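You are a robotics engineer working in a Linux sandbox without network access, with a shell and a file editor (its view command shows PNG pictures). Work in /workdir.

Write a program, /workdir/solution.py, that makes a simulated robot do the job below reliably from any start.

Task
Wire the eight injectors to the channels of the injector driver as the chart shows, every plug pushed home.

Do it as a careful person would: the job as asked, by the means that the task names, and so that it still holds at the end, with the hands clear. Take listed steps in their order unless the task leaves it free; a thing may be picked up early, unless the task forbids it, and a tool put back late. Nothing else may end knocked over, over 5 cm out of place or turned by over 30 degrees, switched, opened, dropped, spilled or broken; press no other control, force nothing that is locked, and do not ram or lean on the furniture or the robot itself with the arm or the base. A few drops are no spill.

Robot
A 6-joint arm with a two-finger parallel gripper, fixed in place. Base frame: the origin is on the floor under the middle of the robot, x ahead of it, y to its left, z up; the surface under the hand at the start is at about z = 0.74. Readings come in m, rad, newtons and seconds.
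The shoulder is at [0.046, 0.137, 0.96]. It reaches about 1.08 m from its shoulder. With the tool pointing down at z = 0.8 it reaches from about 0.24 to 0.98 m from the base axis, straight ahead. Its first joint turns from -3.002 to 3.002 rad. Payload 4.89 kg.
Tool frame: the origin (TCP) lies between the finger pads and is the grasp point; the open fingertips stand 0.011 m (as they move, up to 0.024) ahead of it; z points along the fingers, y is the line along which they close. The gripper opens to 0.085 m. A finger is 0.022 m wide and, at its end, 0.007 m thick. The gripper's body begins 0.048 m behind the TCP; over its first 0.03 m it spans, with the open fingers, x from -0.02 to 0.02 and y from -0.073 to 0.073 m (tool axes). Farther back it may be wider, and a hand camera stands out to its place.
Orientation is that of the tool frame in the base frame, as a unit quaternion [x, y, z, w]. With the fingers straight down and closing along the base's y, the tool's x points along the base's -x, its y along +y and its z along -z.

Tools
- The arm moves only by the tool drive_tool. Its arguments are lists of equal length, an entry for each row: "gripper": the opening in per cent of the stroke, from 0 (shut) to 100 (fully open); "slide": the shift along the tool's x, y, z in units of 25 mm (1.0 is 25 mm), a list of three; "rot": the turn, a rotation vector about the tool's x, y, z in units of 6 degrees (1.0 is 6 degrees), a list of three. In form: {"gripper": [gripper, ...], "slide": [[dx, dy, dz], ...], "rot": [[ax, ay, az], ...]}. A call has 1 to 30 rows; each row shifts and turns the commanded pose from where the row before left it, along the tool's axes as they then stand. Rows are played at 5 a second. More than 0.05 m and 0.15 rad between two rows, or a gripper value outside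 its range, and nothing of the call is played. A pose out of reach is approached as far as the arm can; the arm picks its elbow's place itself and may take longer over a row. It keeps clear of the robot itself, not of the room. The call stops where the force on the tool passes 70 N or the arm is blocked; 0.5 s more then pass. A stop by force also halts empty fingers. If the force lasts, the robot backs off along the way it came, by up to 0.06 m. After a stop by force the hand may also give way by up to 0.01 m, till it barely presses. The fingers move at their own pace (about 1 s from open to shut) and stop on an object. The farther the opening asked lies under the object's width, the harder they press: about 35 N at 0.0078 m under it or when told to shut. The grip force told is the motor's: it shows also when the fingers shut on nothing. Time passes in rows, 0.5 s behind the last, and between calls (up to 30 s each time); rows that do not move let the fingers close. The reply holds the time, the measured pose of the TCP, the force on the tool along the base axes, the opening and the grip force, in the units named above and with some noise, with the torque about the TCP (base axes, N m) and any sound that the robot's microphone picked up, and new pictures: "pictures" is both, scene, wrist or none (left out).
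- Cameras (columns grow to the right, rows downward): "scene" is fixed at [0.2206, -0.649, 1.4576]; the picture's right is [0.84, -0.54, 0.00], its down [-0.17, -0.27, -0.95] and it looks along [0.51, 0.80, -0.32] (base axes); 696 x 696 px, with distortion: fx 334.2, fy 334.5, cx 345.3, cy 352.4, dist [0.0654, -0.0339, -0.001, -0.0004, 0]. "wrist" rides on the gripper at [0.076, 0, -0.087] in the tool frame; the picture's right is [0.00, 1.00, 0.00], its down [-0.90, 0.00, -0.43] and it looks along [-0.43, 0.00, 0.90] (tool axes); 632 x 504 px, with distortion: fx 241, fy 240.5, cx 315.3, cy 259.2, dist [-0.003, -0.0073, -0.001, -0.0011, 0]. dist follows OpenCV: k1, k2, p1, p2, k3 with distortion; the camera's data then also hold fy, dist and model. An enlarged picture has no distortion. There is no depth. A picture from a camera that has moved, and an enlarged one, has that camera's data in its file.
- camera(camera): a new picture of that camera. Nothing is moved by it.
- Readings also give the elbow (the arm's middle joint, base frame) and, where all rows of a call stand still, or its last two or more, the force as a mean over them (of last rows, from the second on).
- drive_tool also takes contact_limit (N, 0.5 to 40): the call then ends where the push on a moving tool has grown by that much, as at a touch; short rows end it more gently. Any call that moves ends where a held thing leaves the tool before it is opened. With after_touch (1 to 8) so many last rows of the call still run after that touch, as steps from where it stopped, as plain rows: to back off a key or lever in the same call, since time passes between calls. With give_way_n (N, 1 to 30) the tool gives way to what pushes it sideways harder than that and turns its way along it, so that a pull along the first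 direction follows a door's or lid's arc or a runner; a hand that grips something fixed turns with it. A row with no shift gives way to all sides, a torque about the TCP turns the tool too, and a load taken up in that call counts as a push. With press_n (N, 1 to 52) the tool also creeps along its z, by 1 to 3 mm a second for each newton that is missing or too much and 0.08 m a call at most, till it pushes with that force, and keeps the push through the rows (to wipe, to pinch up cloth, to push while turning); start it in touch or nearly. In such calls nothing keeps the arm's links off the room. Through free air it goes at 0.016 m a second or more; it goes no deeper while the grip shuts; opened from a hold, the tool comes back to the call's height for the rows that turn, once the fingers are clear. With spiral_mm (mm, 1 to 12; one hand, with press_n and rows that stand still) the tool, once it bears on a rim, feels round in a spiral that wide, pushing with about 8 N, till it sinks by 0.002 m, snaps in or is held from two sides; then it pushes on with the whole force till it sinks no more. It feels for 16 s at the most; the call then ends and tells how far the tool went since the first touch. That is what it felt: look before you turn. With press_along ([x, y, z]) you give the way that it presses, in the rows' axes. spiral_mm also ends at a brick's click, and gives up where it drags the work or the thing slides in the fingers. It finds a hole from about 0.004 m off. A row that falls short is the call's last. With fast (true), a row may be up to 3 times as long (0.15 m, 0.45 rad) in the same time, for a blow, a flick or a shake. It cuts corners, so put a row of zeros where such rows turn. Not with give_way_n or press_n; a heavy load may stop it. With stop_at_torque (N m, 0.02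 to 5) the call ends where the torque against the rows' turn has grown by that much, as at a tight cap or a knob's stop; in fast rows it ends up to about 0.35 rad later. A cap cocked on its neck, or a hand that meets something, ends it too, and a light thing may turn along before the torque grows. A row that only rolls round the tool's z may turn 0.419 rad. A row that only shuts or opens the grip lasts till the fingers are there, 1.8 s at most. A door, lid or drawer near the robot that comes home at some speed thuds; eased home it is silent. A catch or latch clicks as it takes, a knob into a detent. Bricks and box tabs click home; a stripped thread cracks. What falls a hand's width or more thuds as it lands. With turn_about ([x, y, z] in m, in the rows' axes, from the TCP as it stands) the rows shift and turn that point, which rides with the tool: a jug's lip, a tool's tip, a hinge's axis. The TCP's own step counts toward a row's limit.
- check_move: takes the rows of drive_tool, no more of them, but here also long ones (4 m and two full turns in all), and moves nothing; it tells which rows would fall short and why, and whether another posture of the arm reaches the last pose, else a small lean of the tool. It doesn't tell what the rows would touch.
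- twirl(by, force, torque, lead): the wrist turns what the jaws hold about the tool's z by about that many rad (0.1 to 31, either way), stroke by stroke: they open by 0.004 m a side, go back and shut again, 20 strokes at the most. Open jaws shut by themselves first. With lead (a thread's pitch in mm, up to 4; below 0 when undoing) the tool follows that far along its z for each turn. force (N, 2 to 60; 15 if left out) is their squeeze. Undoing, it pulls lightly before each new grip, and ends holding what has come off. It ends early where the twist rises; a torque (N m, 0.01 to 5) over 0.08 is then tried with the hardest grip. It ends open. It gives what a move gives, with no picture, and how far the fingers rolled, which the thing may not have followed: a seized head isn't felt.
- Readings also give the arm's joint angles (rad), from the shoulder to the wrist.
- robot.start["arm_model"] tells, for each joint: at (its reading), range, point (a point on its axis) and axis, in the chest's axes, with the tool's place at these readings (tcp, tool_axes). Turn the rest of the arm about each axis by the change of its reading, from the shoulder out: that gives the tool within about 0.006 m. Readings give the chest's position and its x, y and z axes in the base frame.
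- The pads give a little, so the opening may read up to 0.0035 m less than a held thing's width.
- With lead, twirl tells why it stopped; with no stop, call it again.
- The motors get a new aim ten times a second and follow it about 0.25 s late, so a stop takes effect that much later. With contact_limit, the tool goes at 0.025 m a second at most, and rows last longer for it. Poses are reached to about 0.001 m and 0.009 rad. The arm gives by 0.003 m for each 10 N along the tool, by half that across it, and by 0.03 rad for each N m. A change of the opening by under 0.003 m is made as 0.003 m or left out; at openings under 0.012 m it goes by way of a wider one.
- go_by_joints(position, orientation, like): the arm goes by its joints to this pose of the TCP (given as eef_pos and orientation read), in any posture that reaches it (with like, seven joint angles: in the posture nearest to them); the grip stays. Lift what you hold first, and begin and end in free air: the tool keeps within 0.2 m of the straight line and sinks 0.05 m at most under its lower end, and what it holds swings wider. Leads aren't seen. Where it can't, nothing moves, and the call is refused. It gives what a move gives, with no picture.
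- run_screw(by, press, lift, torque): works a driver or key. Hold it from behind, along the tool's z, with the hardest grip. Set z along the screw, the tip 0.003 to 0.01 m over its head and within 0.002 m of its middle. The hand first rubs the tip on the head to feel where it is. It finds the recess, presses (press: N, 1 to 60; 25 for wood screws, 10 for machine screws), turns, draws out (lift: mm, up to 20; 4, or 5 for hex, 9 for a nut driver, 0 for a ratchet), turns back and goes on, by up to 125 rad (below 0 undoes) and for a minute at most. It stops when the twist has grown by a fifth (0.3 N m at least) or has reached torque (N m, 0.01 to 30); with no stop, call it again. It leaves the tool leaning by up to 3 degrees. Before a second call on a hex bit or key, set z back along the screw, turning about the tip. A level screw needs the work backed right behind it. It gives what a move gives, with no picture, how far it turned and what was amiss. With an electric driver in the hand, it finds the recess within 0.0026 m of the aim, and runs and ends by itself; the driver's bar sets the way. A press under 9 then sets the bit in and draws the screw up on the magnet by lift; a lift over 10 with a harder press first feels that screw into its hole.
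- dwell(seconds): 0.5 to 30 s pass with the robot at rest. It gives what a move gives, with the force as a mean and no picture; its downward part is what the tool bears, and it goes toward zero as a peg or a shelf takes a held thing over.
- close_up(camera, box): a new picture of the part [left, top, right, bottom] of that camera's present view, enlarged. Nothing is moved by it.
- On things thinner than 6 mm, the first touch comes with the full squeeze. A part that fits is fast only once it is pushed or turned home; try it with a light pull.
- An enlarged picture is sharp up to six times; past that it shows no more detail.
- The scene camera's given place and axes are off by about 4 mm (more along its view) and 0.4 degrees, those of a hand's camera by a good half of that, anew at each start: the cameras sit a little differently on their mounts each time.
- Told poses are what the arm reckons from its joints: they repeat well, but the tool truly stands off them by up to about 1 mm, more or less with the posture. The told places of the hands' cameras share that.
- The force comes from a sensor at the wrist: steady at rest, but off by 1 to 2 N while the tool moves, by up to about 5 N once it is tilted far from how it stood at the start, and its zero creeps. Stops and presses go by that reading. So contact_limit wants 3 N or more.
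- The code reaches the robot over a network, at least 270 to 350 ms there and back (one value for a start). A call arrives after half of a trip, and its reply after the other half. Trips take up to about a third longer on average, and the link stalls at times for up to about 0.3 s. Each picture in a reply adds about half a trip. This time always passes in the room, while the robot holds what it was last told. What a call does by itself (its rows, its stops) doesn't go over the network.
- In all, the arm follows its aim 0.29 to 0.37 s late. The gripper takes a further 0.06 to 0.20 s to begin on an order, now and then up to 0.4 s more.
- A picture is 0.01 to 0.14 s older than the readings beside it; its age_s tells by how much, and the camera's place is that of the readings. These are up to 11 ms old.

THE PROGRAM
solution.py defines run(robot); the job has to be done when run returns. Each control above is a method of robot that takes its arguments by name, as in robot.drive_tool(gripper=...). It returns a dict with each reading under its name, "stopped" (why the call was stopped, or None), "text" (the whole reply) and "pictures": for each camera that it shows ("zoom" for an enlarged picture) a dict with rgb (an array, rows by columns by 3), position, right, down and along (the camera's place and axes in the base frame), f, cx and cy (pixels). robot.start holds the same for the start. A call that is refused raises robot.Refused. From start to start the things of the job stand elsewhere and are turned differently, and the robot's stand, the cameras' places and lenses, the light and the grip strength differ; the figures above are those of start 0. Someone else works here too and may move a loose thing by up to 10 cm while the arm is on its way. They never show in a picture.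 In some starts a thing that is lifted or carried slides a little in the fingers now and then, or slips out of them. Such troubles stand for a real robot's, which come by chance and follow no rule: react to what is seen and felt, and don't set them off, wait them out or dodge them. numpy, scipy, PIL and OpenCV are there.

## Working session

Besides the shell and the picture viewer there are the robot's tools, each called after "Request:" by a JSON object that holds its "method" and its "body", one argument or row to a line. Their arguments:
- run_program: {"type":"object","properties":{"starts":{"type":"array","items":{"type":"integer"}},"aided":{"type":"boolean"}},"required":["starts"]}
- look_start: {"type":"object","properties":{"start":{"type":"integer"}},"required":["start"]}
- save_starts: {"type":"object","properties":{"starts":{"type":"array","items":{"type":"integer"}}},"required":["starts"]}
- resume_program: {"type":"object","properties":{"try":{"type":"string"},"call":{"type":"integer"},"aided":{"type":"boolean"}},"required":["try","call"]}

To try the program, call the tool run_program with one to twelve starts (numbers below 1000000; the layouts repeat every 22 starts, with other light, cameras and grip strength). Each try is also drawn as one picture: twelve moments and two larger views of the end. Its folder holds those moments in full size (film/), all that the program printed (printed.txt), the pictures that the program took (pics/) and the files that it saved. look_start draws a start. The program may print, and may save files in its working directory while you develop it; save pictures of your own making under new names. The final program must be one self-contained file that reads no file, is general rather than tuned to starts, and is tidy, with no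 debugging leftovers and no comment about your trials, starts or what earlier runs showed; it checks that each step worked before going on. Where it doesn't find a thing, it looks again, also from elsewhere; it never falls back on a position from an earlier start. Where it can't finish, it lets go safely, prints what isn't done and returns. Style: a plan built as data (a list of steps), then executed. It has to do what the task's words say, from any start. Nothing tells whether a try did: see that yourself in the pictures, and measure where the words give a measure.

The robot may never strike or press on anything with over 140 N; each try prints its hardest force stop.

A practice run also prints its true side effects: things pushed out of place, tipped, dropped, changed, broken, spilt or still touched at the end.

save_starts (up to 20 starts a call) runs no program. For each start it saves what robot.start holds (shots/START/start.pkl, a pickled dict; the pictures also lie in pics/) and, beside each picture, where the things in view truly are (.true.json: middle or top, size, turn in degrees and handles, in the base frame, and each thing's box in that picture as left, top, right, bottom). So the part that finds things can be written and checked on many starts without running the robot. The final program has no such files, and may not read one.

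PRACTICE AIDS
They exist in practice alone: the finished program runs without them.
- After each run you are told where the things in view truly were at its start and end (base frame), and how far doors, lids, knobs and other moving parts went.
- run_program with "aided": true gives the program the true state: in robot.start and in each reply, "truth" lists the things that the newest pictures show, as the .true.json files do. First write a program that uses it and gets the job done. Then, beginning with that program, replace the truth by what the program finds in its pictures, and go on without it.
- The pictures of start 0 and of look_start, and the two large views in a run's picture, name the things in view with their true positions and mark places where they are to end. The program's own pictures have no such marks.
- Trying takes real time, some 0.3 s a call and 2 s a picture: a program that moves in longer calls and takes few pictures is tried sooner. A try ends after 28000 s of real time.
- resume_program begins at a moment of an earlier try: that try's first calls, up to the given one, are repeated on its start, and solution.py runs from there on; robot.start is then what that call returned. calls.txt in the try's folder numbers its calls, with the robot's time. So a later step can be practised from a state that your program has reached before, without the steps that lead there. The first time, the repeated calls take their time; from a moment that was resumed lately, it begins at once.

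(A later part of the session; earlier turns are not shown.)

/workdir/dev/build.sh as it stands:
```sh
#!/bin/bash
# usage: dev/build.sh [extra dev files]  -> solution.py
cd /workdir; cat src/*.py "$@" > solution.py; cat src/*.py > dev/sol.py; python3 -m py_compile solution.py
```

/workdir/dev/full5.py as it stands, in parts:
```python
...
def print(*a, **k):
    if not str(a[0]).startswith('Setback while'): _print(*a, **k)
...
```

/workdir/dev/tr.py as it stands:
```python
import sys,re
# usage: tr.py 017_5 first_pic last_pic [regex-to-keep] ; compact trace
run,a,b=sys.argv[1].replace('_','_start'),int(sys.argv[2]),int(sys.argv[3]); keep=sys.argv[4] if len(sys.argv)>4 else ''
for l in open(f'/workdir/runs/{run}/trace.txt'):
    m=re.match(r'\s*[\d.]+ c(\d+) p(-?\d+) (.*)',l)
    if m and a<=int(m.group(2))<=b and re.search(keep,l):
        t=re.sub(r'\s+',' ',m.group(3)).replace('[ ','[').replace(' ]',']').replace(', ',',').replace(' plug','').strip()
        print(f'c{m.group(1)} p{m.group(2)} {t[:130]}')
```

```bash
cd /workdir && cat src/60_skills.py; ls runs | tail -8; dev/build.sh dev/hooks.py dev/full5.py
```

```text
# --------------------------------------------------------------------------- handling plugs

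GRIP_BACK, FINGER_REACH, FINGER_ROOM, RAKE_LENGTH = 0.018, 0.0236, 0.009, 0.04
HOVER, STANDOFF, HOIST_HEIGHT = 0.06, 0.012, 0.53
CARRY_PACE = 0.03
HANG_BACK, TOPPLE = 0.06, 0.035
LAYING_CURVE = ((0.0, 0.44), (0.0, 0.385), (0.36, 0.34), (0.67, 0.29), (0.89, 0.2), (1.0, 0.11))
WIPING_CURVE = ((-0.025, 0.0), (-0.025, 0.02), (0.009, 0.02), (0.009, -0.02), (0.006, 0.0), (0.0, 0.0))


def raised(pose, height):
    """The pose drawn back along the fingers."""
    return shifted(pose, height * pose.axes[:, 2])


def opening_for(shape):
    return shape.width + min(FINGER_ROOM, shape.width)


class Hand:
    """Takes plugs off the table, carries them and pushes them home."""

    def __init__(self, bench):
        self.bench, self.arm = bench, bench.arm
        self.plug = self.held = self.resting_place = self.stuck = None
        self.way_back = []
        self.pops_known = 0

    def holds(self, shape):
        """Whether a plug of that shape sits squarely in the fingers."""
        return self.plug.shape is shape and -0.0025 < self.arm.width - shape.width < (0.001 if shape is PIN else 0.0005)

    def pose_for(self, target):
        """The hand's pose that puts the held plug on the target frame."""
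        axes = target.axes @ self.held.axes.T
        return Frame(target.origin - axes @ self.held.origin, axes)

    def laying_pose(self, place, turn=0.0):
        """The hand's pose that holds the plug just over a place of the rig's frame."""
        return self.arm.nearest_reached(self.bench.over_rig(*place, FINGER_REACH + 0.011, 6, turn))

    def gate(self, channel):
        """The low pose beside a channel where the hand is out of reach of the wired leads."""
        return self.arm.nearest_reached(self.bench.over_rig(*self.bench.beside(channel, -0.06, 0.14), 0.067, 6))

    def gets_to(self, grasp):
        """Whether the arm can go down to the grasp, clear of the rig and the chart."""
        return all(self.arm.reaches(pose) and self.arm.turns_to(pose) and self.bench.clearance(pose) > 0.003
                   for pose in (grasp, raised(grasp, HOVER)))

    def grasp_for(self, plug):
        """The most upright grasp that the arm reaches clear of the rig, the fingertips clear of cords; or None."""
        shape, frame = plug.shape, plug.frame
        side = opening_for(shape) / 2 + 0.0066
        lowest, bite = (0.0007, 0.0015) if shape is CORD else (0.0047, 0.003)
        top = frame.to_base([-GRIP_BACK, 0, shape.height / 2])[2] if shape is not CORD else TABLE_Z + shape.height
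        leans = grid([6, 0, 14, 22, -6], span(24, 2), span(15, 5))
        for pitch, roll, turn in np.radians(leans[np.argsort(np.abs(leans - [6, 0, 0]) @ [1, 1.2, 1.5])]):
            pose = hand_pose(frame.to_base([-GRIP_BACK, 0, 0]), frame.heading + turn, frame.pitch + pitch, roll)
            tips = pose.to_base(grid([-0.011, 0.011], [0, -side, side], [-FINGER_REACH]))[:, 2] - TABLE_Z
            pose = raised(pose, max(lowest - tips[::3].min(), 0.0007 - tips.min()) / pose.axes[2, 2])
            shut_tips = pose.to_base(grid([0], [-shape.width / 2, shape.width / 2], [-FINGER_REACH]))
            if shut_tips[:, 2].max() < top - bite and self.gets_to(pose):
                return pose
        return None

    def first_grasp(self, plug):
        return next(filter(None, map(self.grasp_for, plug.parts)), None)

    def pick(self, plug):
        """Lifts the plug from where a close look shows it; if it is hemmed in, by its nose or its cord."""
        if self.bench.rig.from_base(plug.middle)[0] > 0.09:
            self.bench.spot_chart()
        for _ in range(4):
            grasp = self.first_grasp(plug)
            if grasp is None:
                raise Setback(f"the {plug.name} cannot be reached")
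            self.bench.travel(raised(grasp, HOVER), opening=0.05, rest=1)
            expected, plug = plug, self.bench.examine(plug.colour, plug.middle)
            if plug.score < 0.75 * SURE or plug.shape.kind != expected.shape.kind:
                raise Setback(f"the {expected.name} is not where it was")
            turned = abs(wrap(plug.frame.heading - expected.frame.heading))
            if np.linalg.norm(plug.middle - expected.middle) + 0.04 * turned < 0.01:
                if not any(self.grip(part, self.grasp_for(part)) for part in plug.parts):
                    self.rake(plug)
                    raise Setback(f"the fingers do not get at the {plug.name}")
                return self.carry(raised(self.arm.aim, 0.035))
        raise Setback(f"the looks at the {plug.name} do not agree")

    def grip(self, plug, grasp):
        """Goes down to the grasp and shuts the fingers. False if they meet something, or shut amiss."""
        arm = self.arm
        if grasp is None:
            return False
        arm.go(raised(grasp, 0.025), opening=opening_for(plug.shape), contact_limit=12)
        arm.move(grasp, contact_limit=8)
        if (arm.pose.origin - grasp.origin)[2] < 0.0025:
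            arm.move(opening=0, rest=2)
            spare = arm.width - plug.shape.width
            if -0.0025 < spare < min(0.003, plug.shape.width / 2) and (arm.pose.origin - grasp.origin)[2] < 0.003:
                pitch = np.arcsin(arm.pose.axes[:, 2] @ plug.frame.ahead)
                self.held = Frame(arm.pose.from_base(plug.frame.origin) * [1, 0, 1], attitude(0, pitch))
                self.plug, self.way_back = plug, [raised(grasp, 0.002)]
                return True
            arm.move(opening=opening_for(plug.shape), rest=2)
        arm.move(raised(grasp, 0.025))
        return False

    def rake(self, plug):
        """Slides the open fingers along the plug from its front, to push away what lies against it."""
        arm, grasp = self.arm, self.grasp_for(plug)
        start = grasp and shifted(grasp, RAKE_LENGTH * level(plug.frame.heading))
        if start and self.gets_to(start):
            arm.go(raised(start, 0.025), opening=opening_for(plug.shape), contact_limit=12)
            arm.move(start, grasp, contact_limit=8)
            arm.move(raised(arm.aim, 0.025))

    def carry(self, *poses, **options):
        """Goes through the poses with the plug, and keeps them as the way back."""
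        self.way_back += poses
        self.arm.go(*poses, **{"pace": CARRY_PACE, **options})

    def round_corner(self, room, height, most_lean=0):
        """The stop that takes a plug from beside the rig to its front with that much room, if it needs one."""
        x, y, _ = self.bench.rig.from_base(self.plug.middle)
        if x < -0.04 or abs(y) < 0.19:
            return []
        place, aim = self.bench.rig.to_base([-room, np.sign(y) * max(abs(y), 0.19 + room), height]), self.arm.aim
        twisted = wrap(self.arm.posture(hand_pose(place, aim.heading))[1] - self.arm.posture(aim)[1])
        return [self.arm.nearest_reached(hand_pose(place, aim.heading + twisted, 0.1), most_lean)]

    def draw_in(self):
        """Draws the lead over the table till the held plug is low over its resting place."""
        low = self.laying_pose(self.resting_place)
        self.carry(*self.round_corner(0.12, 0.07), raised(low, 0.025))
        self.way_back = [low]

    def hoist_and_lay(self, landing, end):
        """Lifts the lead till it hangs free of all others, and lays it out from landing to end."""
        arm, turn = self.arm, 70 * np.sign(end[1] - landing[1])
        start = landing + HANG_BACK * level(np.radians(turn))[:2] - TOPPLE * unit(end - landing)
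        self.bench.leave_loops()
        rising = [shifted(arm.aim, part * (TABLE_Z + HOIST_HEIGHT - arm.aim.origin[2]) * UP)
                  for part in np.linspace(0.2, 1, 5)]
        sinking = [self.bench.over_rig(*(start + part * (end - start)), z, 6, turn) for part, z in LAYING_CURVE]
        rising, sinking = ([arm.nearest_reached(pose, 60) for pose in poses] for poses in (rising, sinking))
        self.carry(*rising, rest=3)
        self.carry(*self.round_corner(0.07, HOIST_HEIGHT - 0.03, 60), sinking[0], rest=5)
        self.way_back = [self.laying_pose(end, turn)]
        self.carry(*sinking[1:], raised(self.way_back[0], 0.025), pace=0.02)

    def standoff(self, index):
        """The hand's pose that holds the plug a little before its socket."""
        shape = self.plug.shape
        socket = self.bench.socket(shape.kind, index)
        return self.pose_for(shifted(socket, -(shape.contact[0] + STANDOFF) * socket.ahead))

    def bring_to_channel(self, channel):
        """Brings the held pin plug before the channel, low and from the side."""
        self.way_back = [self.laying_pose(self.resting_place)]
        self.carry(self.bench.over_rig(-0.075, SOCKET_Y[channel], 0.06, 6), self.standoff(channel), rest=1)

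    def bring_to_injector(self, channel, injector):
        """Brings the held flat plug out beside its channel, up, and over the wired leads to the injector."""
        arm = self.arm
        self.carry(*self.round_corner(0.07, 0.07))
        self.bench.climb(self.gate(channel))
        self.way_back = [self.laying_pose(self.resting_place), self.gate(channel), arm.aim]
        above = arm.nearest_reached(self.bench.over_rig(0.01, SOCKET_Y[injector], TRAVEL_HEIGHT, 6))
        self.carry(above, self.standoff(injector), rest=1)

    def line_up(self, index):
        """Measures the socket and the plug in the fingers in one picture; gives the socket's frame."""
        arm, shape = self.arm, self.plug.shape
        socket = self.bench.socket(shape.kind, index)
        view = arm.look([socket.origin, arm.pose.to_base(self.held.to_base([-0.04, 0, 0]))], 0.012)
        seen, found = fit_socket(view, socket, shape.kind, arm.pose, arm.width)
        socket = seen if found > 0.4 else socket
        self.held, found = fit_held_plug(view, arm.pose, self.held, shape)
        usable = found > 0.55 and self.held.origin[0] > 0.0125 and -0.47 < self.held.pitch < 0.15
        if not (usable and self.holds(shape)) or np.linalg.norm(arm.force) > 9:
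            raise Setback(f"the {self.plug.name} has shifted in the fingers")
        return socket

    def depth_in(self, socket):
        """Where the held plug's shoulder is in the socket's frame."""
        return socket.from_base(self.arm.pose.to_base(self.held.origin))

    def advance(self, socket, depth, pace):
        """Aims the plug's shoulder at that depth in the socket; gives the push that results."""
        self.arm.go(self.pose_for(shifted(socket, depth * socket.ahead)), pace=pace, rest=2)
        return -self.arm.force @ socket.ahead

    def slides_in(self, socket):
        """Sets the contact some way into the socket. False if it bears on the rim."""
        length = self.plug.shape.contact[0]
        if self.advance(socket, 0.005 - length, 0.003) > 13:
            return False
        before = self.depth_in(socket)[0]
        return self.advance(socket, 0.008 - length, 0.003) < 11 or self.depth_in(socket)[0] > before + 0.0015

    def enter(self, socket):
        """Slides the contact in, feeling for the opening if it bears; gives the socket's frame as felt."""
        arm = self.arm
        self.advance(socket, -self.plug.shape.contact[0] - 0.003, 0.005)
        if self.slides_in(socket):
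            return socket
        arm.move(rest=3, press_n=13, spiral_mm=4, press_along=(TOOL_AXES @ (socket.ahead @ arm.pose.axes)).tolist())
        arm.aim = shifted(arm.pose, -GIVE * arm.force)
        socket = Frame(socket.to_base(self.depth_in(socket) * [0, 1, 1]), socket.axes)
        if not (self.holds(self.plug.shape) and self.slides_in(socket)):
            raise Setback(f"the {self.plug.name} missed its socket")
        return socket

    def press(self, socket, clicks):
        """Pushes ever harder, easing off what pushes sideways, till a click is heard. False if none comes."""
        depth, relief, across = 0.0, MM * UP, socket.axes[:, 1:]
        for push in (22, 32, 42, 50):
            self.advance(shifted(socket, relief), min(depth, 0.0) + push * GIVE, 0.004)
            depth = self.depth_in(socket)[0]
            if self.arm.heard("snap") > clicks or depth > 0.003:
                break
            relief = relief + 0.7 * GIVE * across @ (self.arm.force @ across)
        self.advance(socket, depth + 0.001, 0.005)
        return self.arm.heard("snap") > clicks

    def regrip(self, socket, back):
        """Shuts the fingers anew on the entered plug, that far behind its shoulder."""
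        self.arm.move(opening=opening_for(self.plug.shape), rest=2)
        self.held = Frame((0.006 - FINGER_REACH) * UP + back * self.held.ahead, self.held.axes)
        self.advance(socket, -0.007, 0.01)
        self.arm.move(opening=0, rest=2)
        if self.arm.width < 0.003:
            raise Setback(f"the {self.plug.name} has dropped from its socket")

    def push_home(self, index):
        """Pushes the held plug into its socket till it clicks, from behind if need be, lets go, and
        looks that no cord is pinched under its shoulder."""
        plug, clicks = self.plug, self.arm.heard("snap")
        seen = self.line_up(index)
        self.stuck = plug, index, self.way_back
        socket = self.enter(seen)
        if not self.press(socket, clicks):
            self.regrip(socket, BODY_LENGTH + 0.0115)
            if not self.press(socket, clicks):
                self.regrip(socket, BODY_LENGTH / 2)
                raise Setback(f"the {plug.name} did not click")
        self.let_go(0.014 if plug.shape is PIN else 0.05)
        view = self.arm.look(seen.to_base([[0, 0, 0], [-0.04, 0, 0]]), 0.012)
        if seat_gap(view, seen, plug.shape) > 0.002:
            raise Setback(f"the {plug.name} stands off its socket")
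        self.bench.seated[plug.shape.kind, index] = plug.colour
        self.stuck = None

    def draw_out(self, plug, index, depth, way_back):
        """Grips a plug that is about that deep in its socket and draws it out. False if the fingers find none."""
        arm, bench, seat = self.arm, self.bench, (plug.shape.kind, index)
        plug = replace(plug, frame=shifted(bench.socket(*seat), depth * bench.rig.ahead))
        grasp = hand_pose(plug.frame.to_base([-0.021, 0, 0.018]), bench.rig.heading, np.radians(6))
        bench.travel(self.gate(index) if plug.shape is PIN else raised(grasp, 0.04), opening=opening_for(plug.shape))
        if not self.grip(plug, grasp):
            return False
        pops, self.way_back = arm.heard("pop"), way_back
        arm.move(self.standoff(index), pace=0.003, rest=1)
        if arm.heard("pop") > pops:
            self.pops_known += 1
            bench.seated.pop(seat, None)
            self.stuck = plug, index, way_back
        if seat in bench.seated or not self.holds(plug.shape):
            self.let_go(0.014)
            raise Setback(f"the {plug.name} does not come out")
        self.stuck = None
        return True

    def wipe(self, index):
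        """Sweeps the held plug across the face of its socket, to push a cord there towards the wired leads."""
        bench = self.bench
        self.line_up(index)
        shifts = [bench.rig.axes[:, :2] @ bench.outwards(index, x, out) for x, out in WIPING_CURVE]
        self.arm.go(*(shifted(self.standoff(index), shift) for shift in shifts), contact_limit=12, rest=1)

    def push_stuck_plug(self):
        """Tries anew with a plug that may have stayed in its socket without being home."""
        plug, index, way_back = self.stuck
        if self.draw_out(plug, index, -0.004, way_back):
            self.wipe(index)
            self.push_home(index)
        self.stuck = None

    def unplug(self, channel):
        """Pulls the channel's pin plug out."""
        bench = self.bench
        plug = Plug(bench.seated["pin", channel], PIN, bench.socket("pin", channel), 1.0)
        if not self.draw_out(plug, channel, 0.0, [self.laying_pose(self.resting_place)]):
            raise Setback(f"the fingers do not get at the {plug.name}")
        self.carry(bench.over_rig(-0.06, SOCKET_Y[channel], 0.067, 6))

    def let_go(self, lift, room=FINGER_ROOM):
        arm = self.arm
        arm.move(opening=max(arm.width, PIN.width) + room, rest=2)
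        self.plug = self.held = None
        arm.move(arm.nearest_reached(raised(arm.aim, lift)))

    def lay_down(self):
        """Takes the plug back the way it came, to the last place where it can lie, and lets go."""
        arm = self.arm
        nearest = np.argmin([np.linalg.norm(pose.origin - arm.pose.origin) for pose in self.way_back])
        low, *stops = self.way_back[:nearest + 1]
        if arm.move(*stops[::-1], raised(low, 0.025), pace=CARRY_PACE):
            self.stuck = None
            arm.move(low, contact_limit=6)
        self.let_go(0.03, 2 * FINGER_ROOM)

    def come_free(self):
        """Ends whatever the hand was about, so that it is empty and clear."""
        shut = self.arm.opening < 0.002
        if shut and self.plug is not None and self.arm.width > 0.0012:
            self.lay_down()
        elif shut or self.plug is not None:
            self.let_go(0.03)


021_start116
021_start117
021_start118
021_start119
021_start120
021_start121
023_start114
024_start114
```

Request:
{"method": "run_program", "body": {
  "starts": [122,123,124,125,126,127,128,129,130,131]
}}

```text
start 122: the program ran to its end; ended at 905 s after 443 calls; force stops 0; side effects: none; picture: runs/025_start122/film.png
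truly, at the start (base frame, m): red injector lead middle [0.384, 0.373, 0.745]; red pin plug middle [0.404, 0.263, 0.746], turned -159.0 degrees; red flat plug middle [0.442, 0.28, 0.746], turned -159.0 degrees; blue injector lead middle [0.307, 0.468, 0.743]; blue pin plug middle [0.362, 0.369, 0.746], turned -141.0 degrees; blue flat plug middle [0.393, 0.398, 0.746], turned -141.0 degrees; yellow injector lead middle [0.369, 0.622, 0.743]; yellow pin plug middle [0.421, 0.521, 0.746], turned -142.0 degrees; yellow flat plug middle [0.453, 0.549, 0.746], turned -142.0 degrees; green injector lead middle [0.544, 0.711, 0.743]; green pin plug middle [0.555, 0.598, 0.746], turned -164.0 degrees; green flat plug middle [0.594, 0.613, 0.746], turned -164.0 degrees; white injector lead middle [0.69, -0.11, 0.743]; white pin plug middle [0.638, -0.008, 0.746], turned 17.0 degrees; white flat plug middle [0.68, 0.001, 0.746], turned 17.0 degrees; orange injector lead middle [0.79, 0.075, 0.743]
truly, at the end (base frame, m): red injector lead middle [0.563, 0.266, 0.808]; red pin plug middle [0.58, 0.273, 0.77], turned -45.0 degrees; red flat plug middle [0.609, 0.367, 0.886], turned -45.0 degrees; blue injector lead middle [0.59, 0.206, 0.84]; blue pin plug middle [0.547, 0.305, 0.77], turned -45.0 degrees; blue flat plug middle [0.739, 0.237, 0.887], turned -45.0 degrees; yellow injector lead middle [0.49, 0.323, 0.841]; yellow pin plug middle [0.515, 0.338, 0.77], turned -45.0 degrees; yellow flat plug middle [0.576, 0.399, 0.886], turned -45.0 degrees; green injector lead middle [0.428, 0.36, 0.831]; green pin plug middle [0.482, 0.37, 0.77], turned -45.0 degrees; green flat plug middle [0.544, 0.432, 0.886], turned -45.0 degrees; white injector lead middle [0.591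, 0.21, 0.848]; white pin plug middle [0.612, 0.24, 0.77], turned -45.0 degrees; white flat plug middle [0.642, 0.334, 0.886], turned -45.0 degrees; orange injector lead middle [0.606, 0.179, 0.843]
All eight injectors are wired as the chart shows.
snaps; 16; pops; 0; thuds; 0

start 123: the program ran to its end; ended at 1002 s after 507 calls; force stops 0; side effects: none; picture: runs/025_start123/film.png
truly, at the start (base frame, m): red injector lead middle [0.329, 0.396, 0.743]; red pin plug middle [0.429, 0.342, 0.746], turned -108.0 degrees; red flat plug middle [0.439, 0.383, 0.746], turned -108.0 degrees; blue injector lead middle [0.387, 0.486, 0.743]; blue pin plug middle [0.485, 0.428, 0.746], turned -110.0 degrees; blue flat plug middle [0.496, 0.469, 0.746], turned -110.0 degrees; yellow injector lead middle [0.477, 0.582, 0.743]; yellow pin plug middle [0.545, 0.491, 0.746], turned -133.0 degrees; yellow flat plug middle [0.571, 0.524, 0.746], turned -133.0 degrees; green injector lead middle [0.548, 0.677, 0.743]; green pin plug middle [0.629, 0.596, 0.746], turned -124.0 degrees; green flat plug middle [0.65, 0.633, 0.746], turned -124.0 degrees; white injector lead middle [0.93, -0.084, 0.743]; white pin plug middle [0.834, -0.023, 0.746], turned 47.0 degrees; white flat plug middle [0.865, 0.005, 0.746], turned 47.0 degrees; orange injector lead middle [0.815, 0.049, 0.743]
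truly, at the end (base frame, m): red injector lead middle [0.627, 0.264, 0.816]; red pin plug middle [0.65, 0.273, 0.77], turned -45.0 degrees; red flat plug middle [0.68, 0.367, 0.886], turned -45.0 degrees; blue injector lead middle [0.665, 0.207, 0.835]; blue pin plug middle [0.618, 0.305, 0.77], turned -45.0 degrees; blue flat plug middle [0.81, 0.237, 0.886], turned -45.0 degrees; yellow injector lead middle [0.533, 0.323, 0.842]; yellow pin plug middle [0.585, 0.338, 0.77], turned -45.0 degrees; yellow flat plug middle [0.647, 0.399, 0.886], turned -45.0 degrees; green injector lead middle [0.503, 0.351, 0.844]; green pin plug middle [0.553, 0.37, 0.77], turned -45.0 degrees; green flat plug middle [0.615, 0.432, 0.886], turned -45.0 degrees; white injector lead middle [0.668, 0.184, 0.839]; white pin plug middle [0.715, 0.206, 0.769], turned -44.0 degrees; white flat plug middle [0.745, 0.302, 0.886], turned -45.0 degrees; orange injector lead middle [0.705, 0.23, 0.817]
All eight injectors are wired as the chart shows.
snaps; 16; pops; 0; thuds; 0

start 124: the program ran to its end; ended at 911 s after 465 calls; force stops 0; side effects: none; picture: runs/025_start124/film.png
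truly, at the start (base frame, m): red injector lead middle [0.225, 0.474, 0.743]; red pin plug middle [0.33, 0.431, 0.746], turned -101.0 degrees; red flat plug middle [0.335, 0.473, 0.746], turned -101.0 degrees; blue injector lead middle [0.309, 0.583, 0.743]; blue pin plug middle [0.386, 0.5, 0.746], turned -127.0 degrees; blue flat plug middle [0.409, 0.535, 0.746], turned -127.0 degrees; yellow injector lead middle [0.366, 0.645, 0.743]; yellow pin plug middle [0.442, 0.561, 0.746], turned -127.0 degrees; yellow flat plug middle [0.465, 0.596, 0.746], turned -127.0 degrees; green injector lead middle [0.445, 0.721, 0.743]; green pin plug middle [0.523, 0.638, 0.746], turned -126.0 degrees; green flat plug middle [0.546, 0.674, 0.746], turned -126.0 degrees; white injector lead middle [0.69, 0.076, 0.746]; white pin plug middle [0.624, 0.168, 0.746], turned 20.0 degrees; white flat plug middle [0.665, 0.18, 0.746], turned 20.0 degrees; orange injector lead middle [0.802, 0.043, 0.743]
truly, at the end (base frame, m): red injector lead middle [0.563, 0.338, 0.808]; red pin plug middle [0.58, 0.344, 0.77], turned -45.0 degrees; red flat plug middle [0.609, 0.437, 0.886], turned -44.0 degrees; blue injector lead middle [0.594, 0.278, 0.836]; blue pin plug middle [0.547, 0.376, 0.77], turned -45.0 degrees; blue flat plug middle [0.739, 0.307, 0.886], turned -45.0 degrees; yellow injector lead middle [0.483, 0.395, 0.843]; yellow pin plug middle [0.515, 0.409, 0.77], turned -45.0 degrees; yellow flat plug middle [0.576, 0.47, 0.886], turned -45.0 degrees; green injector lead middle [0.427, 0.431, 0.831]; green pin plug middle [0.482, 0.441, 0.77], turned -45.0 degrees; green flat plug middle [0.544, 0.503, 0.886], turned -45.0 degrees; white injector lead middle [0.595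, 0.281, 0.84]; white pin plug middle [0.612, 0.311, 0.77], turned -45.0 degrees; white flat plug middle [0.641, 0.405, 0.886], turned -45.0 degrees; orange injector lead middle [0.602, 0.255, 0.846]
All eight injectors are wired as the chart shows.
snaps; 16; pops; 0; thuds; 0

start 125: the program ran to its end; ended at 1055 s after 569 calls; force stops 0; side effects: none; picture: runs/025_start125/film.png
truly, at the start (base frame, m): red injector lead middle [0.107, 0.617, 0.743]; red pin plug middle [0.103, 0.504, 0.746], turned -170.0 degrees; red flat plug middle [0.144, 0.513, 0.746], turned -172.0 degrees; blue injector lead middle [0.071, 0.631, 0.745]; blue pin plug middle [0.169, 0.575, 0.747], turned -109.0 degrees; blue flat plug middle [0.181, 0.614, 0.747], turned -110.0 degrees; yellow injector lead middle [0.123, 0.752, 0.743]; yellow pin plug middle [0.196, 0.665, 0.746], turned -129.0 degrees; yellow flat plug middle [0.22, 0.7, 0.746], turned -129.0 degrees; green injector lead middle [0.198, 0.821, 0.743]; green pin plug middle [0.273, 0.735, 0.746], turned -128.0 degrees; green flat plug middle [0.297, 0.77, 0.746], turned -128.0 degrees; white injector lead middle [0.549, 0.129, 0.745]; white pin plug middle [0.434, 0.124, 0.747], turned 86.0 degrees; white flat plug middle [0.445, 0.164, 0.747], turned 80.0 degrees; orange injector lead middle [0.531, 0.14, 0.744]
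truly, at the end (base frame, m): red injector lead middle [0.101, 0.616, 0.743]; red pin plug middle [0.103, 0.504, 0.746], turned -170.0 degrees; red flat plug middle [0.144, 0.513, 0.746], turned -165.0 degrees; blue injector lead middle [0.316, 0.323, 0.749]; blue pin plug middle [0.332, 0.45, 0.77], turned -45.0 degrees; blue flat plug middle [0.326, 0.289, 0.752], turned -42.0 degrees; yellow injector lead middle [0.123, 0.752, 0.743]; yellow pin plug middle [0.196, 0.665, 0.746], turned -129.0 degrees; yellow flat plug middle [0.22, 0.7, 0.746], turned -129.0 degrees; green injector lead middle [0.198, 0.821, 0.743]; green pin plug middle [0.273, 0.735, 0.746], turned -128.0 degrees; green flat plug middle [0.297, 0.77, 0.746], turned -128.0 degrees; white injector lead middle [0.546, 0.128, 0.745]; white pin plug middle [0.434, 0.124, 0.747], turned 84.0 degrees; white flat plug middle [0.44, 0.156, 0.747], turned 80.0 degrees; orange injector lead middle [0.526, 0.141, 0.744]
Could not plug that lead into injector 3.
Could not plug that lead into injector 3.
Not done: A-1, B-2, C-7, D-3, E-4, F-5, G-6, H-8
snaps; 10; pops; 9; thuds; 0; inje D p27: the blue flat plug is not where it was; inje D p35: the blue flat plug is not where it was; inje D p54: the arm did not arrive: stopped in row 2: the held; inje D p67: the blue flat plug is not where it was

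start 126: the program ran to its end; ended at 839 s after 443 calls; force stops 0; side effects: none; picture: runs/025_start126/film.png
truly, at the start (base frame, m): red injector lead middle [0.365, 0.341, 0.743]; red pin plug middle [0.398, 0.232, 0.746], turned -153.0 degrees; red flat plug middle [0.434, 0.254, 0.746], turned -153.0 degrees; blue injector lead middle [0.307, 0.387, 0.744]; blue pin plug middle [0.385, 0.306, 0.747], turned -124.0 degrees; blue flat plug middle [0.407, 0.339, 0.747], turned -128.0 degrees; yellow injector lead middle [0.384, 0.491, 0.743]; yellow pin plug middle [0.452, 0.399, 0.746], turned -133.0 degrees; yellow flat plug middle [0.478, 0.432, 0.746], turned -133.0 degrees; green injector lead middle [0.585, 0.616, 0.743]; green flat plug middle [0.639, 0.519, 0.746], turned -162.0 degrees; white injector lead middle [0.812, -0.157, 0.744]; white pin plug middle [0.723, -0.083, 0.746], turned 43.0 degrees; white flat plug middle [0.751, -0.069, 0.747], turned 46.0 degrees; orange injector lead middle [0.817, -0.088, 0.743]; orange pin plug middle [0.76, 0.01, 0.746], turned 21.0 degrees
truly, at the end (base frame, m): red injector lead middle [0.593, 0.137, 0.838]; red pin plug middle [0.547, 0.235, 0.77], turned -45.0 degrees; red flat plug middle [0.739, 0.166, 0.886], turned -45.0 degrees; blue injector lead middle [0.553, 0.192, 0.812]; blue pin plug middle [0.58, 0.202, 0.77], turned -45.0 degrees; blue flat plug middle [0.609, 0.296, 0.886], turned -45.0 degrees; yellow injector lead middle [0.484, 0.253, 0.844]; yellow pin plug middle [0.515, 0.267, 0.77], turned -45.0 degrees; yellow flat plug middle [0.576, 0.329, 0.886], turned -45.0 degrees; green injector lead middle [0.428, 0.288, 0.831]; green pin plug middle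 [0.482, 0.3, 0.77], turned -45.0 degrees; green flat plug middle [0.544, 0.361, 0.886], turned -45.0 degrees; white injector lead middle [0.581, 0.137, 0.84]; white pin plug middle [0.612, 0.17, 0.77], turned -45.0 degrees; white flat plug middle [0.641, 0.264, 0.886], turned -45.0 degrees; orange injector lead middle [0.599, 0.114, 0.846]
All eight injectors are wired as the chart shows.
snaps; 16; pops; 0; thuds; 0

start 127: the program ran to its end; ended at 871 s after 440 calls; force stops 0; side effects: none; picture: runs/025_start127/film.png
truly, at the start (base frame, m): red injector lead middle [0.2, 0.499, 0.743]; red pin plug middle [0.261, 0.404, 0.746], turned -137.0 degrees; red flat plug middle [0.29, 0.435, 0.746], turned -137.0 degrees; blue injector lead middle [0.315, 0.457, 0.743]; blue pin plug middle [0.365, 0.356, 0.746], turned -143.0 degrees; blue flat plug middle [0.397, 0.383, 0.746], turned -143.0 degrees; yellow injector lead middle [0.331, 0.628, 0.743]; yellow pin plug middle [0.404, 0.541, 0.746], turned -130.0 degrees; yellow flat plug middle [0.428, 0.575, 0.746], turned -130.0 degrees; green injector lead middle [0.416, 0.67, 0.743]; green pin plug middle [0.477, 0.574, 0.746], turned -137.0 degrees; green flat plug middle [0.506, 0.605, 0.746], turned -137.0 degrees; white injector lead middle [0.679, -0.035, 0.743]; white pin plug middle [0.621, 0.063, 0.746], turned 20.0 degrees; white flat plug middle [0.661, 0.074, 0.746], turned 20.0 degrees; orange injector lead middle [0.729, 0.114, 0.743]
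truly, at the end (base frame, m): red injector lead middle [0.526, 0.304, 0.809]; red pin plug middle [0.544, 0.308, 0.77], turned -45.0 degrees; red flat plug middle [0.574, 0.402, 0.886], turned -45.0 degrees; blue injector lead middle [0.557, 0.243, 0.839]; blue pin plug middle [0.512, 0.341, 0.77], turned -45.0 degrees; blue flat plug middle [0.704, 0.272, 0.886], turned -45.0 degrees; yellow injector lead middle [0.458, 0.356, 0.842]; yellow pin plug middle [0.479, 0.373, 0.77], turned -45.0 degrees; yellow flat plug middle [0.541, 0.435, 0.886], turned -45.0 degrees; green injector lead middle [0.391, 0.403, 0.826]; green pin plug middle [0.447, 0.406, 0.77], turned -45.0 degrees; green flat plug middle [0.508, 0.467, 0.886], turned -45.0 degrees; white injector lead middle [0.544, 0.243, 0.84]; white pin plug middle [0.577, 0.276, 0.77], turned -45.0 degrees; white flat plug middle [0.606, 0.37, 0.886], turned -45.0 degrees; orange injector lead middle [0.564, 0.22, 0.847]
All eight injectors are wired as the chart shows.
snaps; 16; pops; 0; thuds; 0

start 128: the program ran to its end; ended at 923 s after 468 calls; force stops 0; side effects: none; picture: runs/025_start128/film.png
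truly, at the start (base frame, m): red injector lead middle [0.325, 0.379, 0.743]; red pin plug middle [0.384, 0.285, 0.746], turned -141.0 degrees; red flat plug middle [0.415, 0.314, 0.746], turned -141.0 degrees; blue injector lead middle [0.252, 0.495, 0.743]; blue pin plug middle [0.341, 0.424, 0.746], turned -118.0 degrees; blue flat plug middle [0.358, 0.462, 0.746], turned -118.0 degrees; yellow injector lead middle [0.348, 0.544, 0.743]; yellow pin plug middle [0.427, 0.463, 0.746], turned -125.0 degrees; yellow flat plug middle [0.449, 0.499, 0.746], turned -125.0 degrees; green injector lead middle [0.411, 0.605, 0.743]; green pin plug middle [0.486, 0.519, 0.746], turned -128.0 degrees; green flat plug middle [0.509, 0.554, 0.746], turned -128.0 degrees; white injector lead middle [0.7, -0.105, 0.743]; white pin plug middle [0.645, -0.005, 0.746], turned 18.0 degrees; white flat plug middle [0.686, 0.005, 0.746], turned 18.0 degrees; orange injector lead middle [0.838, -0.018, 0.743]
truly, at the end (base frame, m): red injector lead middle [0.529, 0.228, 0.809]; red pin plug middle [0.544, 0.238, 0.77], turned -45.0 degrees; red flat plug middle [0.573, 0.332, 0.886], turned -45.0 degrees; blue injector lead middle [0.558, 0.171, 0.837]; blue pin plug middle [0.512, 0.27, 0.77], turned -45.0 degrees; blue flat plug middle [0.704, 0.201, 0.886], turned -45.0 degrees; yellow injector lead middle [0.428, 0.285, 0.844]; yellow pin plug middle [0.479, 0.303, 0.77], turned -45.0 degrees; yellow flat plug middle [0.541, 0.364, 0.886], turned -45.0 degrees; green injector lead middle [0.396, 0.316, 0.844]; green pin plug middle [0.447, 0.335, 0.77], turned -45.0 degrees; green flat plug middle [0.508, 0.397, 0.886], turned -45.0 degrees; white injector lead middle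 [0.545, 0.172, 0.84]; white pin plug middle [0.577, 0.205, 0.77], turned -45.0 degrees; white flat plug middle [0.606, 0.299, 0.886], turned -45.0 degrees; orange injector lead middle [0.566, 0.149, 0.846]
All eight injectors are wired as the chart shows.
snaps; 16; pops; 0; thuds; 0; inje B p131: the yellow flat plug has shifted in the fingers

start 129: the program ran to its end; ended at 913 s after 448 calls; force stops 0; side effects: none; picture: runs/025_start129/film.png
truly, at the start (base frame, m): red injector lead middle [0.345, 0.596, 0.743]; red pin plug middle [0.368, 0.483, 0.746], turned -160.0 degrees; red flat plug middle [0.404, 0.506, 0.746], turned -155.0 degrees; blue injector lead middle [0.447, 0.524, 0.743]; blue pin plug middle [0.457, 0.418, 0.746], turned -161.0 degrees; blue flat plug middle [0.496, 0.434, 0.746], turned -161.0 degrees; yellow injector lead middle [0.38, 0.695, 0.743]; yellow pin plug middle [0.438, 0.596, 0.746], turned -142.0 degrees; yellow flat plug middle [0.459, 0.621, 0.746], turned -139.0 degrees; green injector lead middle [0.453, 0.788, 0.743]; green pin plug middle [0.513, 0.691, 0.746], turned -138.0 degrees; green flat plug middle [0.542, 0.722, 0.746], turned -138.0 degrees; white injector lead middle [0.727, 0.014, 0.743]; white pin plug middle [0.643, 0.089, 0.746], turned 37.0 degrees; white flat plug middle [0.678, 0.113, 0.746], turned 37.0 degrees; orange injector lead middle [0.811, 0.085, 0.743]
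truly, at the end (base frame, m): red injector lead middle [0.596, 0.369, 0.809]; red pin plug middle [0.615, 0.379, 0.77], turned -45.0 degrees; red flat plug middle [0.644, 0.473, 0.886], turned -45.0 degrees; blue injector lead middle [0.626, 0.316, 0.835]; blue pin plug middle [0.583, 0.411, 0.77], turned -45.0 degrees; blue flat plug middle [0.774, 0.343, 0.887], turned -45.0 degrees; yellow injector lead middle [0.5, 0.423, 0.843]; yellow pin plug middle [0.55, 0.444, 0.77], turned -45.0 degrees; yellow flat plug middle [0.612, 0.505, 0.886], turned -45.0 degrees; green injector lead middle [0.464, 0.464, 0.831]; green pin plug middle [0.518, 0.477, 0.77], turned -45.0 degrees; green flat plug middle [0.579, 0.538, 0.886], turned -45.0 degrees; white injector lead middle [0.635, 0.288, 0.842]; white pin plug middle [0.68, 0.314, 0.77], turned -45.0 degrees; white flat plug middle [0.709, 0.408, 0.886], turned -45.0 degrees; orange injector lead middle [0.623, 0.314, 0.845]
All eight injectors are wired as the chart shows.
snaps; 16; pops; 0; thuds; 0

start 130: the program ran to its end; ended at 963 s after 490 calls; force stops 0; side effects: none; picture: runs/025_start130/film.png
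truly, at the start (base frame, m): red injector lead middle [0.318, 0.557, 0.744]; red pin plug middle [0.322, 0.444, 0.746], turned -167.0 degrees; red flat plug middle [0.363, 0.455, 0.746], turned -167.0 degrees; blue injector lead middle [0.285, 0.594, 0.744]; blue pin plug middle [0.385, 0.524, 0.747], turned -118.0 degrees; blue flat plug middle [0.385, 0.572, 0.747], turned -121.0 degrees; yellow injector lead middle [0.377, 0.668, 0.743]; yellow pin plug middle [0.447, 0.578, 0.746], turned -132.0 degrees; yellow flat plug middle [0.472, 0.612, 0.746], turned -132.0 degrees; green injector lead middle [0.509, 0.77, 0.743]; green pin plug middle [0.543, 0.661, 0.746], turned -152.0 degrees; green flat plug middle [0.578, 0.684, 0.746], turned -152.0 degrees; white injector lead middle [0.759, 0.131, 0.743]; white pin plug middle [0.661, 0.189, 0.746], turned 49.0 degrees; white flat plug middle [0.691, 0.218, 0.746], turned 49.0 degrees; orange injector lead middle [0.854, 0.026, 0.743]
truly, at the end (base frame, m): red injector lead middle [0.431, 0.45, 0.814]; red pin plug middle [0.482, 0.441, 0.77], turned 157.0 degrees; red flat plug middle [0.544, 0.503, 0.886], turned -45.0 degrees; blue injector lead middle [0.483, 0.392, 0.835]; blue pin plug middle [0.515, 0.409, 0.77], turned -45.0 degrees; blue flat plug middle [0.576, 0.47, 0.886], turned -45.0 degrees; yellow injector lead middle [0.553, 0.335, 0.811]; yellow pin plug middle [0.58, 0.344, 0.77], turned -45.0 degrees; yellow flat plug middle [0.609, 0.438, 0.886], turned -45.0 degrees; green injector lead middle [0.593, 0.276, 0.837]; green pin plug middle [0.547, 0.376, 0.77], turned -45.0 degrees; green flat plug middle [0.739, 0.307, 0.886], turned -45.0 degrees; white injector lead middle [0.601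, 0.254, 0.846]; white pin plug middle [0.645, 0.279, 0.77], turned -45.0 degrees; white flat plug middle [0.674, 0.372, 0.886], turned -45.0 degrees; orange injector lead middle [0.582, 0.279, 0.841]
All eight injectors are wired as the chart shows.
snaps; 16; pops; 0; thuds; 0

start 131: the program ran to its end; ended at 872 s after 444 calls; force stops 0; side effects: none; picture: runs/025_start131/film.png
truly, at the start (base frame, m): red injector lead middle [0.33, 0.345, 0.743]; red pin plug middle [0.34, 0.232, 0.746], turned -165.0 degrees; red flat plug middle [0.379, 0.246, 0.746], turned -165.0 degrees; blue injector lead middle [0.379, 0.416, 0.743]; blue pin plug middle [0.432, 0.316, 0.746], turned -142.0 degrees; blue flat plug middle [0.463, 0.344, 0.746], turned -142.0 degrees; yellow injector lead middle [0.421, 0.493, 0.743]; yellow pin plug middle [0.478, 0.395, 0.746], turned -139.0 degrees; yellow flat plug middle [0.508, 0.425, 0.746], turned -139.0 degrees; green injector lead middle [0.457, 0.571, 0.743]; green pin plug middle [0.532, 0.485, 0.746], turned -128.0 degrees; green flat plug middle [0.556, 0.52, 0.746], turned -128.0 degrees; white injector lead middle [0.802, -0.15, 0.743]; white pin plug middle [0.727, -0.065, 0.746], turned 31.0 degrees; white flat plug middle [0.764, -0.046, 0.746], turned 31.0 degrees; orange injector lead middle [0.884, -0.107, 0.743]
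truly, at the end (base frame, m): red injector lead middle [0.591, 0.159, 0.819]; red pin plug middle [0.615, 0.167, 0.77], turned -45.0 degrees; red flat plug middle [0.644, 0.261, 0.886], turned -45.0 degrees; blue injector lead middle [0.624, 0.1, 0.837]; blue pin plug middle [0.583, 0.199, 0.77], turned -45.0 degrees; blue flat plug middle [0.774, 0.131, 0.886], turned -45.0 degrees; yellow injector lead middle [0.498, 0.215, 0.842]; yellow pin plug middle [0.55, 0.232, 0.77], turned -45.0 degrees; yellow flat plug middle [0.612, 0.293, 0.886], turned -45.0 degrees; green injector lead middle [0.468, 0.243, 0.845]; green pin plug middle [0.518, 0.264, 0.77], turned -45.0 degrees; green flat plug middle [0.579, 0.326, 0.886], turned -45.0 degrees; white injector lead middle [0.595, 0.12, 0.847]; white pin plug middle [0.648, 0.134, 0.77], turned -45.0 degrees; white flat plug middle [0.677, 0.228, 0.886], turned -45.0 degrees; orange injector lead middle [0.636, 0.079, 0.846]
All eight injectors are wired as the chart shows.
snaps; 16; pops; 0; thuds; 0
```

```bash
cd /workdir
grep -h " gap " runs/025_*/trace.txt | awk '{print $5, $6}' | python3 -c "
import sys,numpy as np
d={}
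for l in sys.stdin:
    k,v=l.split(); d.setdefault(k,[]).append(float(v))
for k,v in d.items(): print(k,len(v),np.percentile(v,[0,5,25,50,75,95,100]), sorted(v)[-8:])
"; python3 dev/tr.py 025_125 0 56 | cut -c1-170 | head -150
```

```text
pin 82 [-1.  -0.6 -0.4 -0.2  0.2  0.6  1.8] [0.4, 0.4, 0.6, 0.6, 0.6, 0.6, 0.6, 1.8]
flat 72 [-2.   -1.58 -0.65 -0.4  -0.2   0.29  1.  ] [0.0, 0.0, 0.2, 0.2, 0.4, 0.4, 0.4, 1.0]
c4 p0 mv measure_rig [-131,0,80] 0 F [-0.5,0.6,-0.2] w 85.1
c6 p1 mv measure_rig [-81,0,150] 0 F [-0.4,0.2,-1.8] w 85.1
c7 p2 STEP study_chart
c9 p3 chart True ([226,73,0],2)
c10 p4 STEP_channel D
c13 p6 saw orange flat EDGE [-99,199,8] -127 0.09
c14 p7 saw orange pin [-140,215,6] 55 0.02
c15 p8 saw red flat [-101,202,6] -125 0.81
c16 p9 saw red pin [-135,226,6] -126 0.79
c17 p10 trace red [0.073 0.046] touches
c18 p11 saw blue flat [-5,245,6] -66 0.93
c19 p12 saw blue pin [-41,230,6] -67 0.88
c20 p13 trace blue [inf inf] touches
c20 p13 chose blue pin hoist
c22 p14 lane [[-90.0,-57.0],[-80.0,-267.0]]
c24 p15 saw blue pin [-41,230,6] -64 0.9
c27 p15 grip blue pin True [-44,234,29] -64 12.9
c29 p15 mv hoist_and_lay [-46,237,530] -64 F [-0.6,0.4,-0.6] w 12.9
c30 p15 mv hoist_and_lay [-59,-246,440] 70 F [-0.9,0.5,-0.9] w 13.3
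c31 p15 mv hoist_and_lay [-91,-59,59] 70 F [-0.4,1.2,-0.4] w 13.3
c32 p15 mv bring_to_channel [-48,24,52] 0 F [-0.9,0.4,-0.9] w 12.9
c33 p16 socket pin [-0.1 -0.8 -0.1] 0.91
c33 p16 held pin [17.7 0. -24.5] tip [0.6 -0.2 -0.4] [-0. 2.2 0.5] 0.83
c34 p16 adv -19.0 [-19.1 0.3 0.1] [-0.8 0.4 -0.4] 12.9
c35 p16 adv -11.0 [-11.8 -0.1 0.1] [-3.8 -1.3 1.5] 12.9
c36 p16 adv -8.0 [-9.2 -0.4 0.1] [-5.5 -1.4 2.7] 12.9
c37 p16 adv 7.0 [0. -0.1 -0.5] [-22. -1. 4.9] 12.9 heard: snap
c38 p16 adv 1.0 [-0. -0. 0.4] [-6.2 -1. 1.9] 12.9
c41 p17 gap pin -0.6
c41 p17 STEP_injector D
c44 p19 saw blue flat EDGE [-84,-284,8] -102 0.88
c46 p20 lane [[-140.0,-77.0],[-80.0,-287.0]]
c48 p21 saw blue flat EDGE [-84,-284,8] -100 0.83
c51 p21 grip blue flat True [-83,-279,30] -100 13.3
c53 p21 mv draw_in [-142,-77,59] 0 F [-0.6,0.2,-1.2] w 12.9
c54 p21 mv lay_down [-142,-77,59] 0 F [-0.6,0.1,-0.8] w 12.9
c55 p21 mv lay_down [-140,-77,34] 0 F [-0.8,0.4,-0.4] w 12.9
c60 p23 saw blue flat [-137,-81,6] -26 0.81
c61 p24 saw blue pin [-176,-59,6] 148 0.24
c62 p25 saw blue pin [-172,-61,6] 151 0.29
c64 p26 lane [[-80.0,-57.0],[-80.0,-267.0]]
c66 p27 saw blue pin [-135,-85,10] -18 0.65 TILT-12
c66 p27 SETBACK the blue flat is not where it was
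c67 p28 STEP_injector D
c70 p30 saw blue flat [-137,-81,6] -26 0.8
c71 p31 saw blue pin [-175,-59,6] 149 0.24
c72 p32 saw blue pin [-173,-61,6] 152 0.29
c73 p33 saw blue pin [-66,23,6] 57 0.07
c75 p34 lane [[-80.0,-57.0],[-80.0,-267.0]]
c77 p35 saw blue pin [-135,-85,10] -18 0.66 TILT-12
c77 p35 SETBACK the blue flat is not where it was
c78 p36 STEP_injector D
c80 p37 lane [[-80.0,-57.0],[-80.0,-267.0]]
c81 p37 mv draw_out [-60,-117,68] 0 F [-0.3,0.8,-0.5] w 21.7
c84 p37 grip blue pin True [-21,22,47] 0 13.3
c85 p37 mv draw_out [-48,23,48] 0 F [-0.0,0.7,-0.9] w 12.9 heard: pop
c86 p37 mv unplug [-61,22,67] 0 F [0.5,0.8,-1.2] w 12.9
c87 p37 mv hoist_and_lay [-60,24,530] 0 F [-0.6,1.1,-1.5] w 12.9
c88 p37 mv hoist_and_lay [-59,-246,441] 70 F [-0.6,1.1,-1.0] w 13.3
c89 p37 mv hoist_and_lay [-82,-60,59] 70 F [-0.6,1.2,-0.2] w 12.9
c90 p37 mv bring_to_channel [-49,23,47] 0 F [-1.0,0.8,-0.8] w 12.9
c91 p38 socket pin [0.2 -0.7 0.1] 0.93
c91 p38 held pin [18.8 0. -19.5] tip [0.3 0.2 0.3] [0.6 0.3 -0.9] 0.8
c92 p38 adv -19.0 [-19.6 -1. -0.1] [-0.9 0.7 -1.1] 12.9
c93 p38 adv -11.0 [-12. -0.1 0.3] [-3.5 2.3 0.3] 12.9
c94 p38 adv -8.0 [-10.6 -0.1 0.3] [-6.7 2.5 0.4] 12.9
c95 p38 adv 7.0 [-0. -0.2 -0.6] [-21.2 2.4 4.2] 12.9 heard: snap
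c96 p38 adv 1.0 [-0.1 -0.2 0.4] [-5.1 2.6 1.5] 12.9
c99 p39 gap pin -0.2
c102 p41 saw blue flat [-80,-257,6] -41 0.87
c104 p42 lane [[-140.0,-87.0],[-60.0,-377.0]]
c106 p43 saw blue flat [-76,-260,6] -41 0.83
c108 p43 mv grip [-80,-256,38] -41 F [-0.7,1.1,0.6] w 25.9 stopped in row 1: the force on the tool changed by as much as was aske
c109 p43 grip blue flat False [-82,-255,54] -41 25.9
c112 p43 grip blue nose True [-67,-267,29] -41 19.6
c114 p43 mv draw_in [-142,-87,59] 0 F [-0.9,0.2,-0.8] w 19.6
c115 p43 mv lay_down [-142,-87,59] 0 F [-0.5,-0.1,-0.8] w 19.6
c116 p43 mv lay_down [-140,-87,34] 0 F [-0.8,1.2,-0.6] w 19.6
c125 p47 saw blue flat [-224,-58,6] 162 0.22
c127 p48 lane [[-90.0,-57.0],[-80.0,-267.0]]
c128 p48 mv draw_out [-61,-116,67] 0 F [-0.8,0.9,-0.4] w 21.7
c131 p48 grip blue pin True [-22,23,48] 0 13.3
c132 p48 mv draw_out [-51,23,48] 0 F [-0.4,1.1,-0.6] w 13.3 heard: pop
c133 p48 mv unplug [-60,23,67] 0 F [-0.2,0.8,-0.7] w 13.3
c134 p48 mv hoist_and_lay [-60,24,530] 0 F [-1.0,0.7,-0.7] w 12.9
c135 p48 mv hoist_and_lay [-57,-246,439] 70 F [-1.3,1.2,-0.8] w 13.3
c136 p48 mv hoist_and_lay [-91,-59,58] 70 F [-0.9,1.1,0.0] w 13.3
c137 p48 mv bring_to_channel [-50,24,47] 0 F [-1.3,0.9,-0.5] w 12.9
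c138 p49 socket pin [-0.1 -0.7 -0.1] 0.91
c138 p49 held pin [20.2 0. -20.2] tip [-0.6 0.4 -0.9] [0.7 1.5 0.6] 0.78
c139 p49 adv -19.0 [-19.1 -0.4 -0.8] [-1.1 0.8 -0.4] 12.9
c140 p49 adv -11.0 [-12. 0.3 -0.3] [-4.9 0.1 0.8] 12.9
c141 p49 adv -8.0 [-8.7 0.2 -0.3] [-5.8 0.5 0.7] 12.9
c142 p49 adv 7.0 [-0.7 0.3 -1.7] [-24.7 1. 4.3] 12.9 heard: snap
c143 p49 adv 0.3 [-0.4 0.2 -0.5] [-3.5 2.4 0.4] 12.9
c146 p50 gap pin -0.2
c149 p52 saw blue flat [-128,-289,6] -60 0.89
c151 p53 lane [[-90.0,-57.0],[-80.0,-267.0]]
c153 p54 saw blue flat [-127,-291,6] -61 0.9
c158 p54 grip blue flat False [-131,-283,54] -61 25.5
c161 p54 grip blue nose True [-122,-300,30] -61 18.9
c162 p54 mv pick [-123,-299,47] -61 F [-1.2,0.6,-1.3] w 17.1 stopped in row 2: the held thing left the tool; the commanded pose is
c162 p54 SETBACK the arm did not arrive: stopped in row 2: the held thing left the tool; the commanded pose is now the measured one
c164 p55 mv lay_down [-123,-297,56] -61 F [-0.6,1.1,-1.1] w 17.1
c165 p55 mv lay_down [-122,-300,33] -61 F [-0.8,0.8,1.0] w 16.8 stopped in row 1: the force on the tool changed by as much as was aske
c167 p55 STEP_injector D
c169 p56 lane [[-90.0,-57.0],[-90.0,-267.0]]
c170 p56 mv draw_out [-60,-117,68] 0 F [-1.3,1.6,-0.2] w 21.7
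c173 p56 grip blue pin True [-22,23,48] 0 13.3
c174 p56 mv draw_out [-49,23,48] 0 F [-0.9,1.1,-0.5] w 13.3 heard: pop
c175 p56 mv unplug [-60,23,67] 0 F [-0.6,0.4,-1.1] w 13.3
c176 p56 mv hoist_and_lay [-61,23,530] 0 F [-1.7,1.2,-0.9] w 12.9
c177 p56 mv hoist_and_lay [-69,-246,440] 70 F [-1.2,1.2,-0.9] w 13.3
c178 p56 mv hoist_and_lay [-90,-60,59] 70 F [-1.1,0.8,-0.8] w 13.3
c179 p56 mv bring_to_channel [-49,23,47] 0 F [-1.4,0.7,-0.3] w 12.9
```

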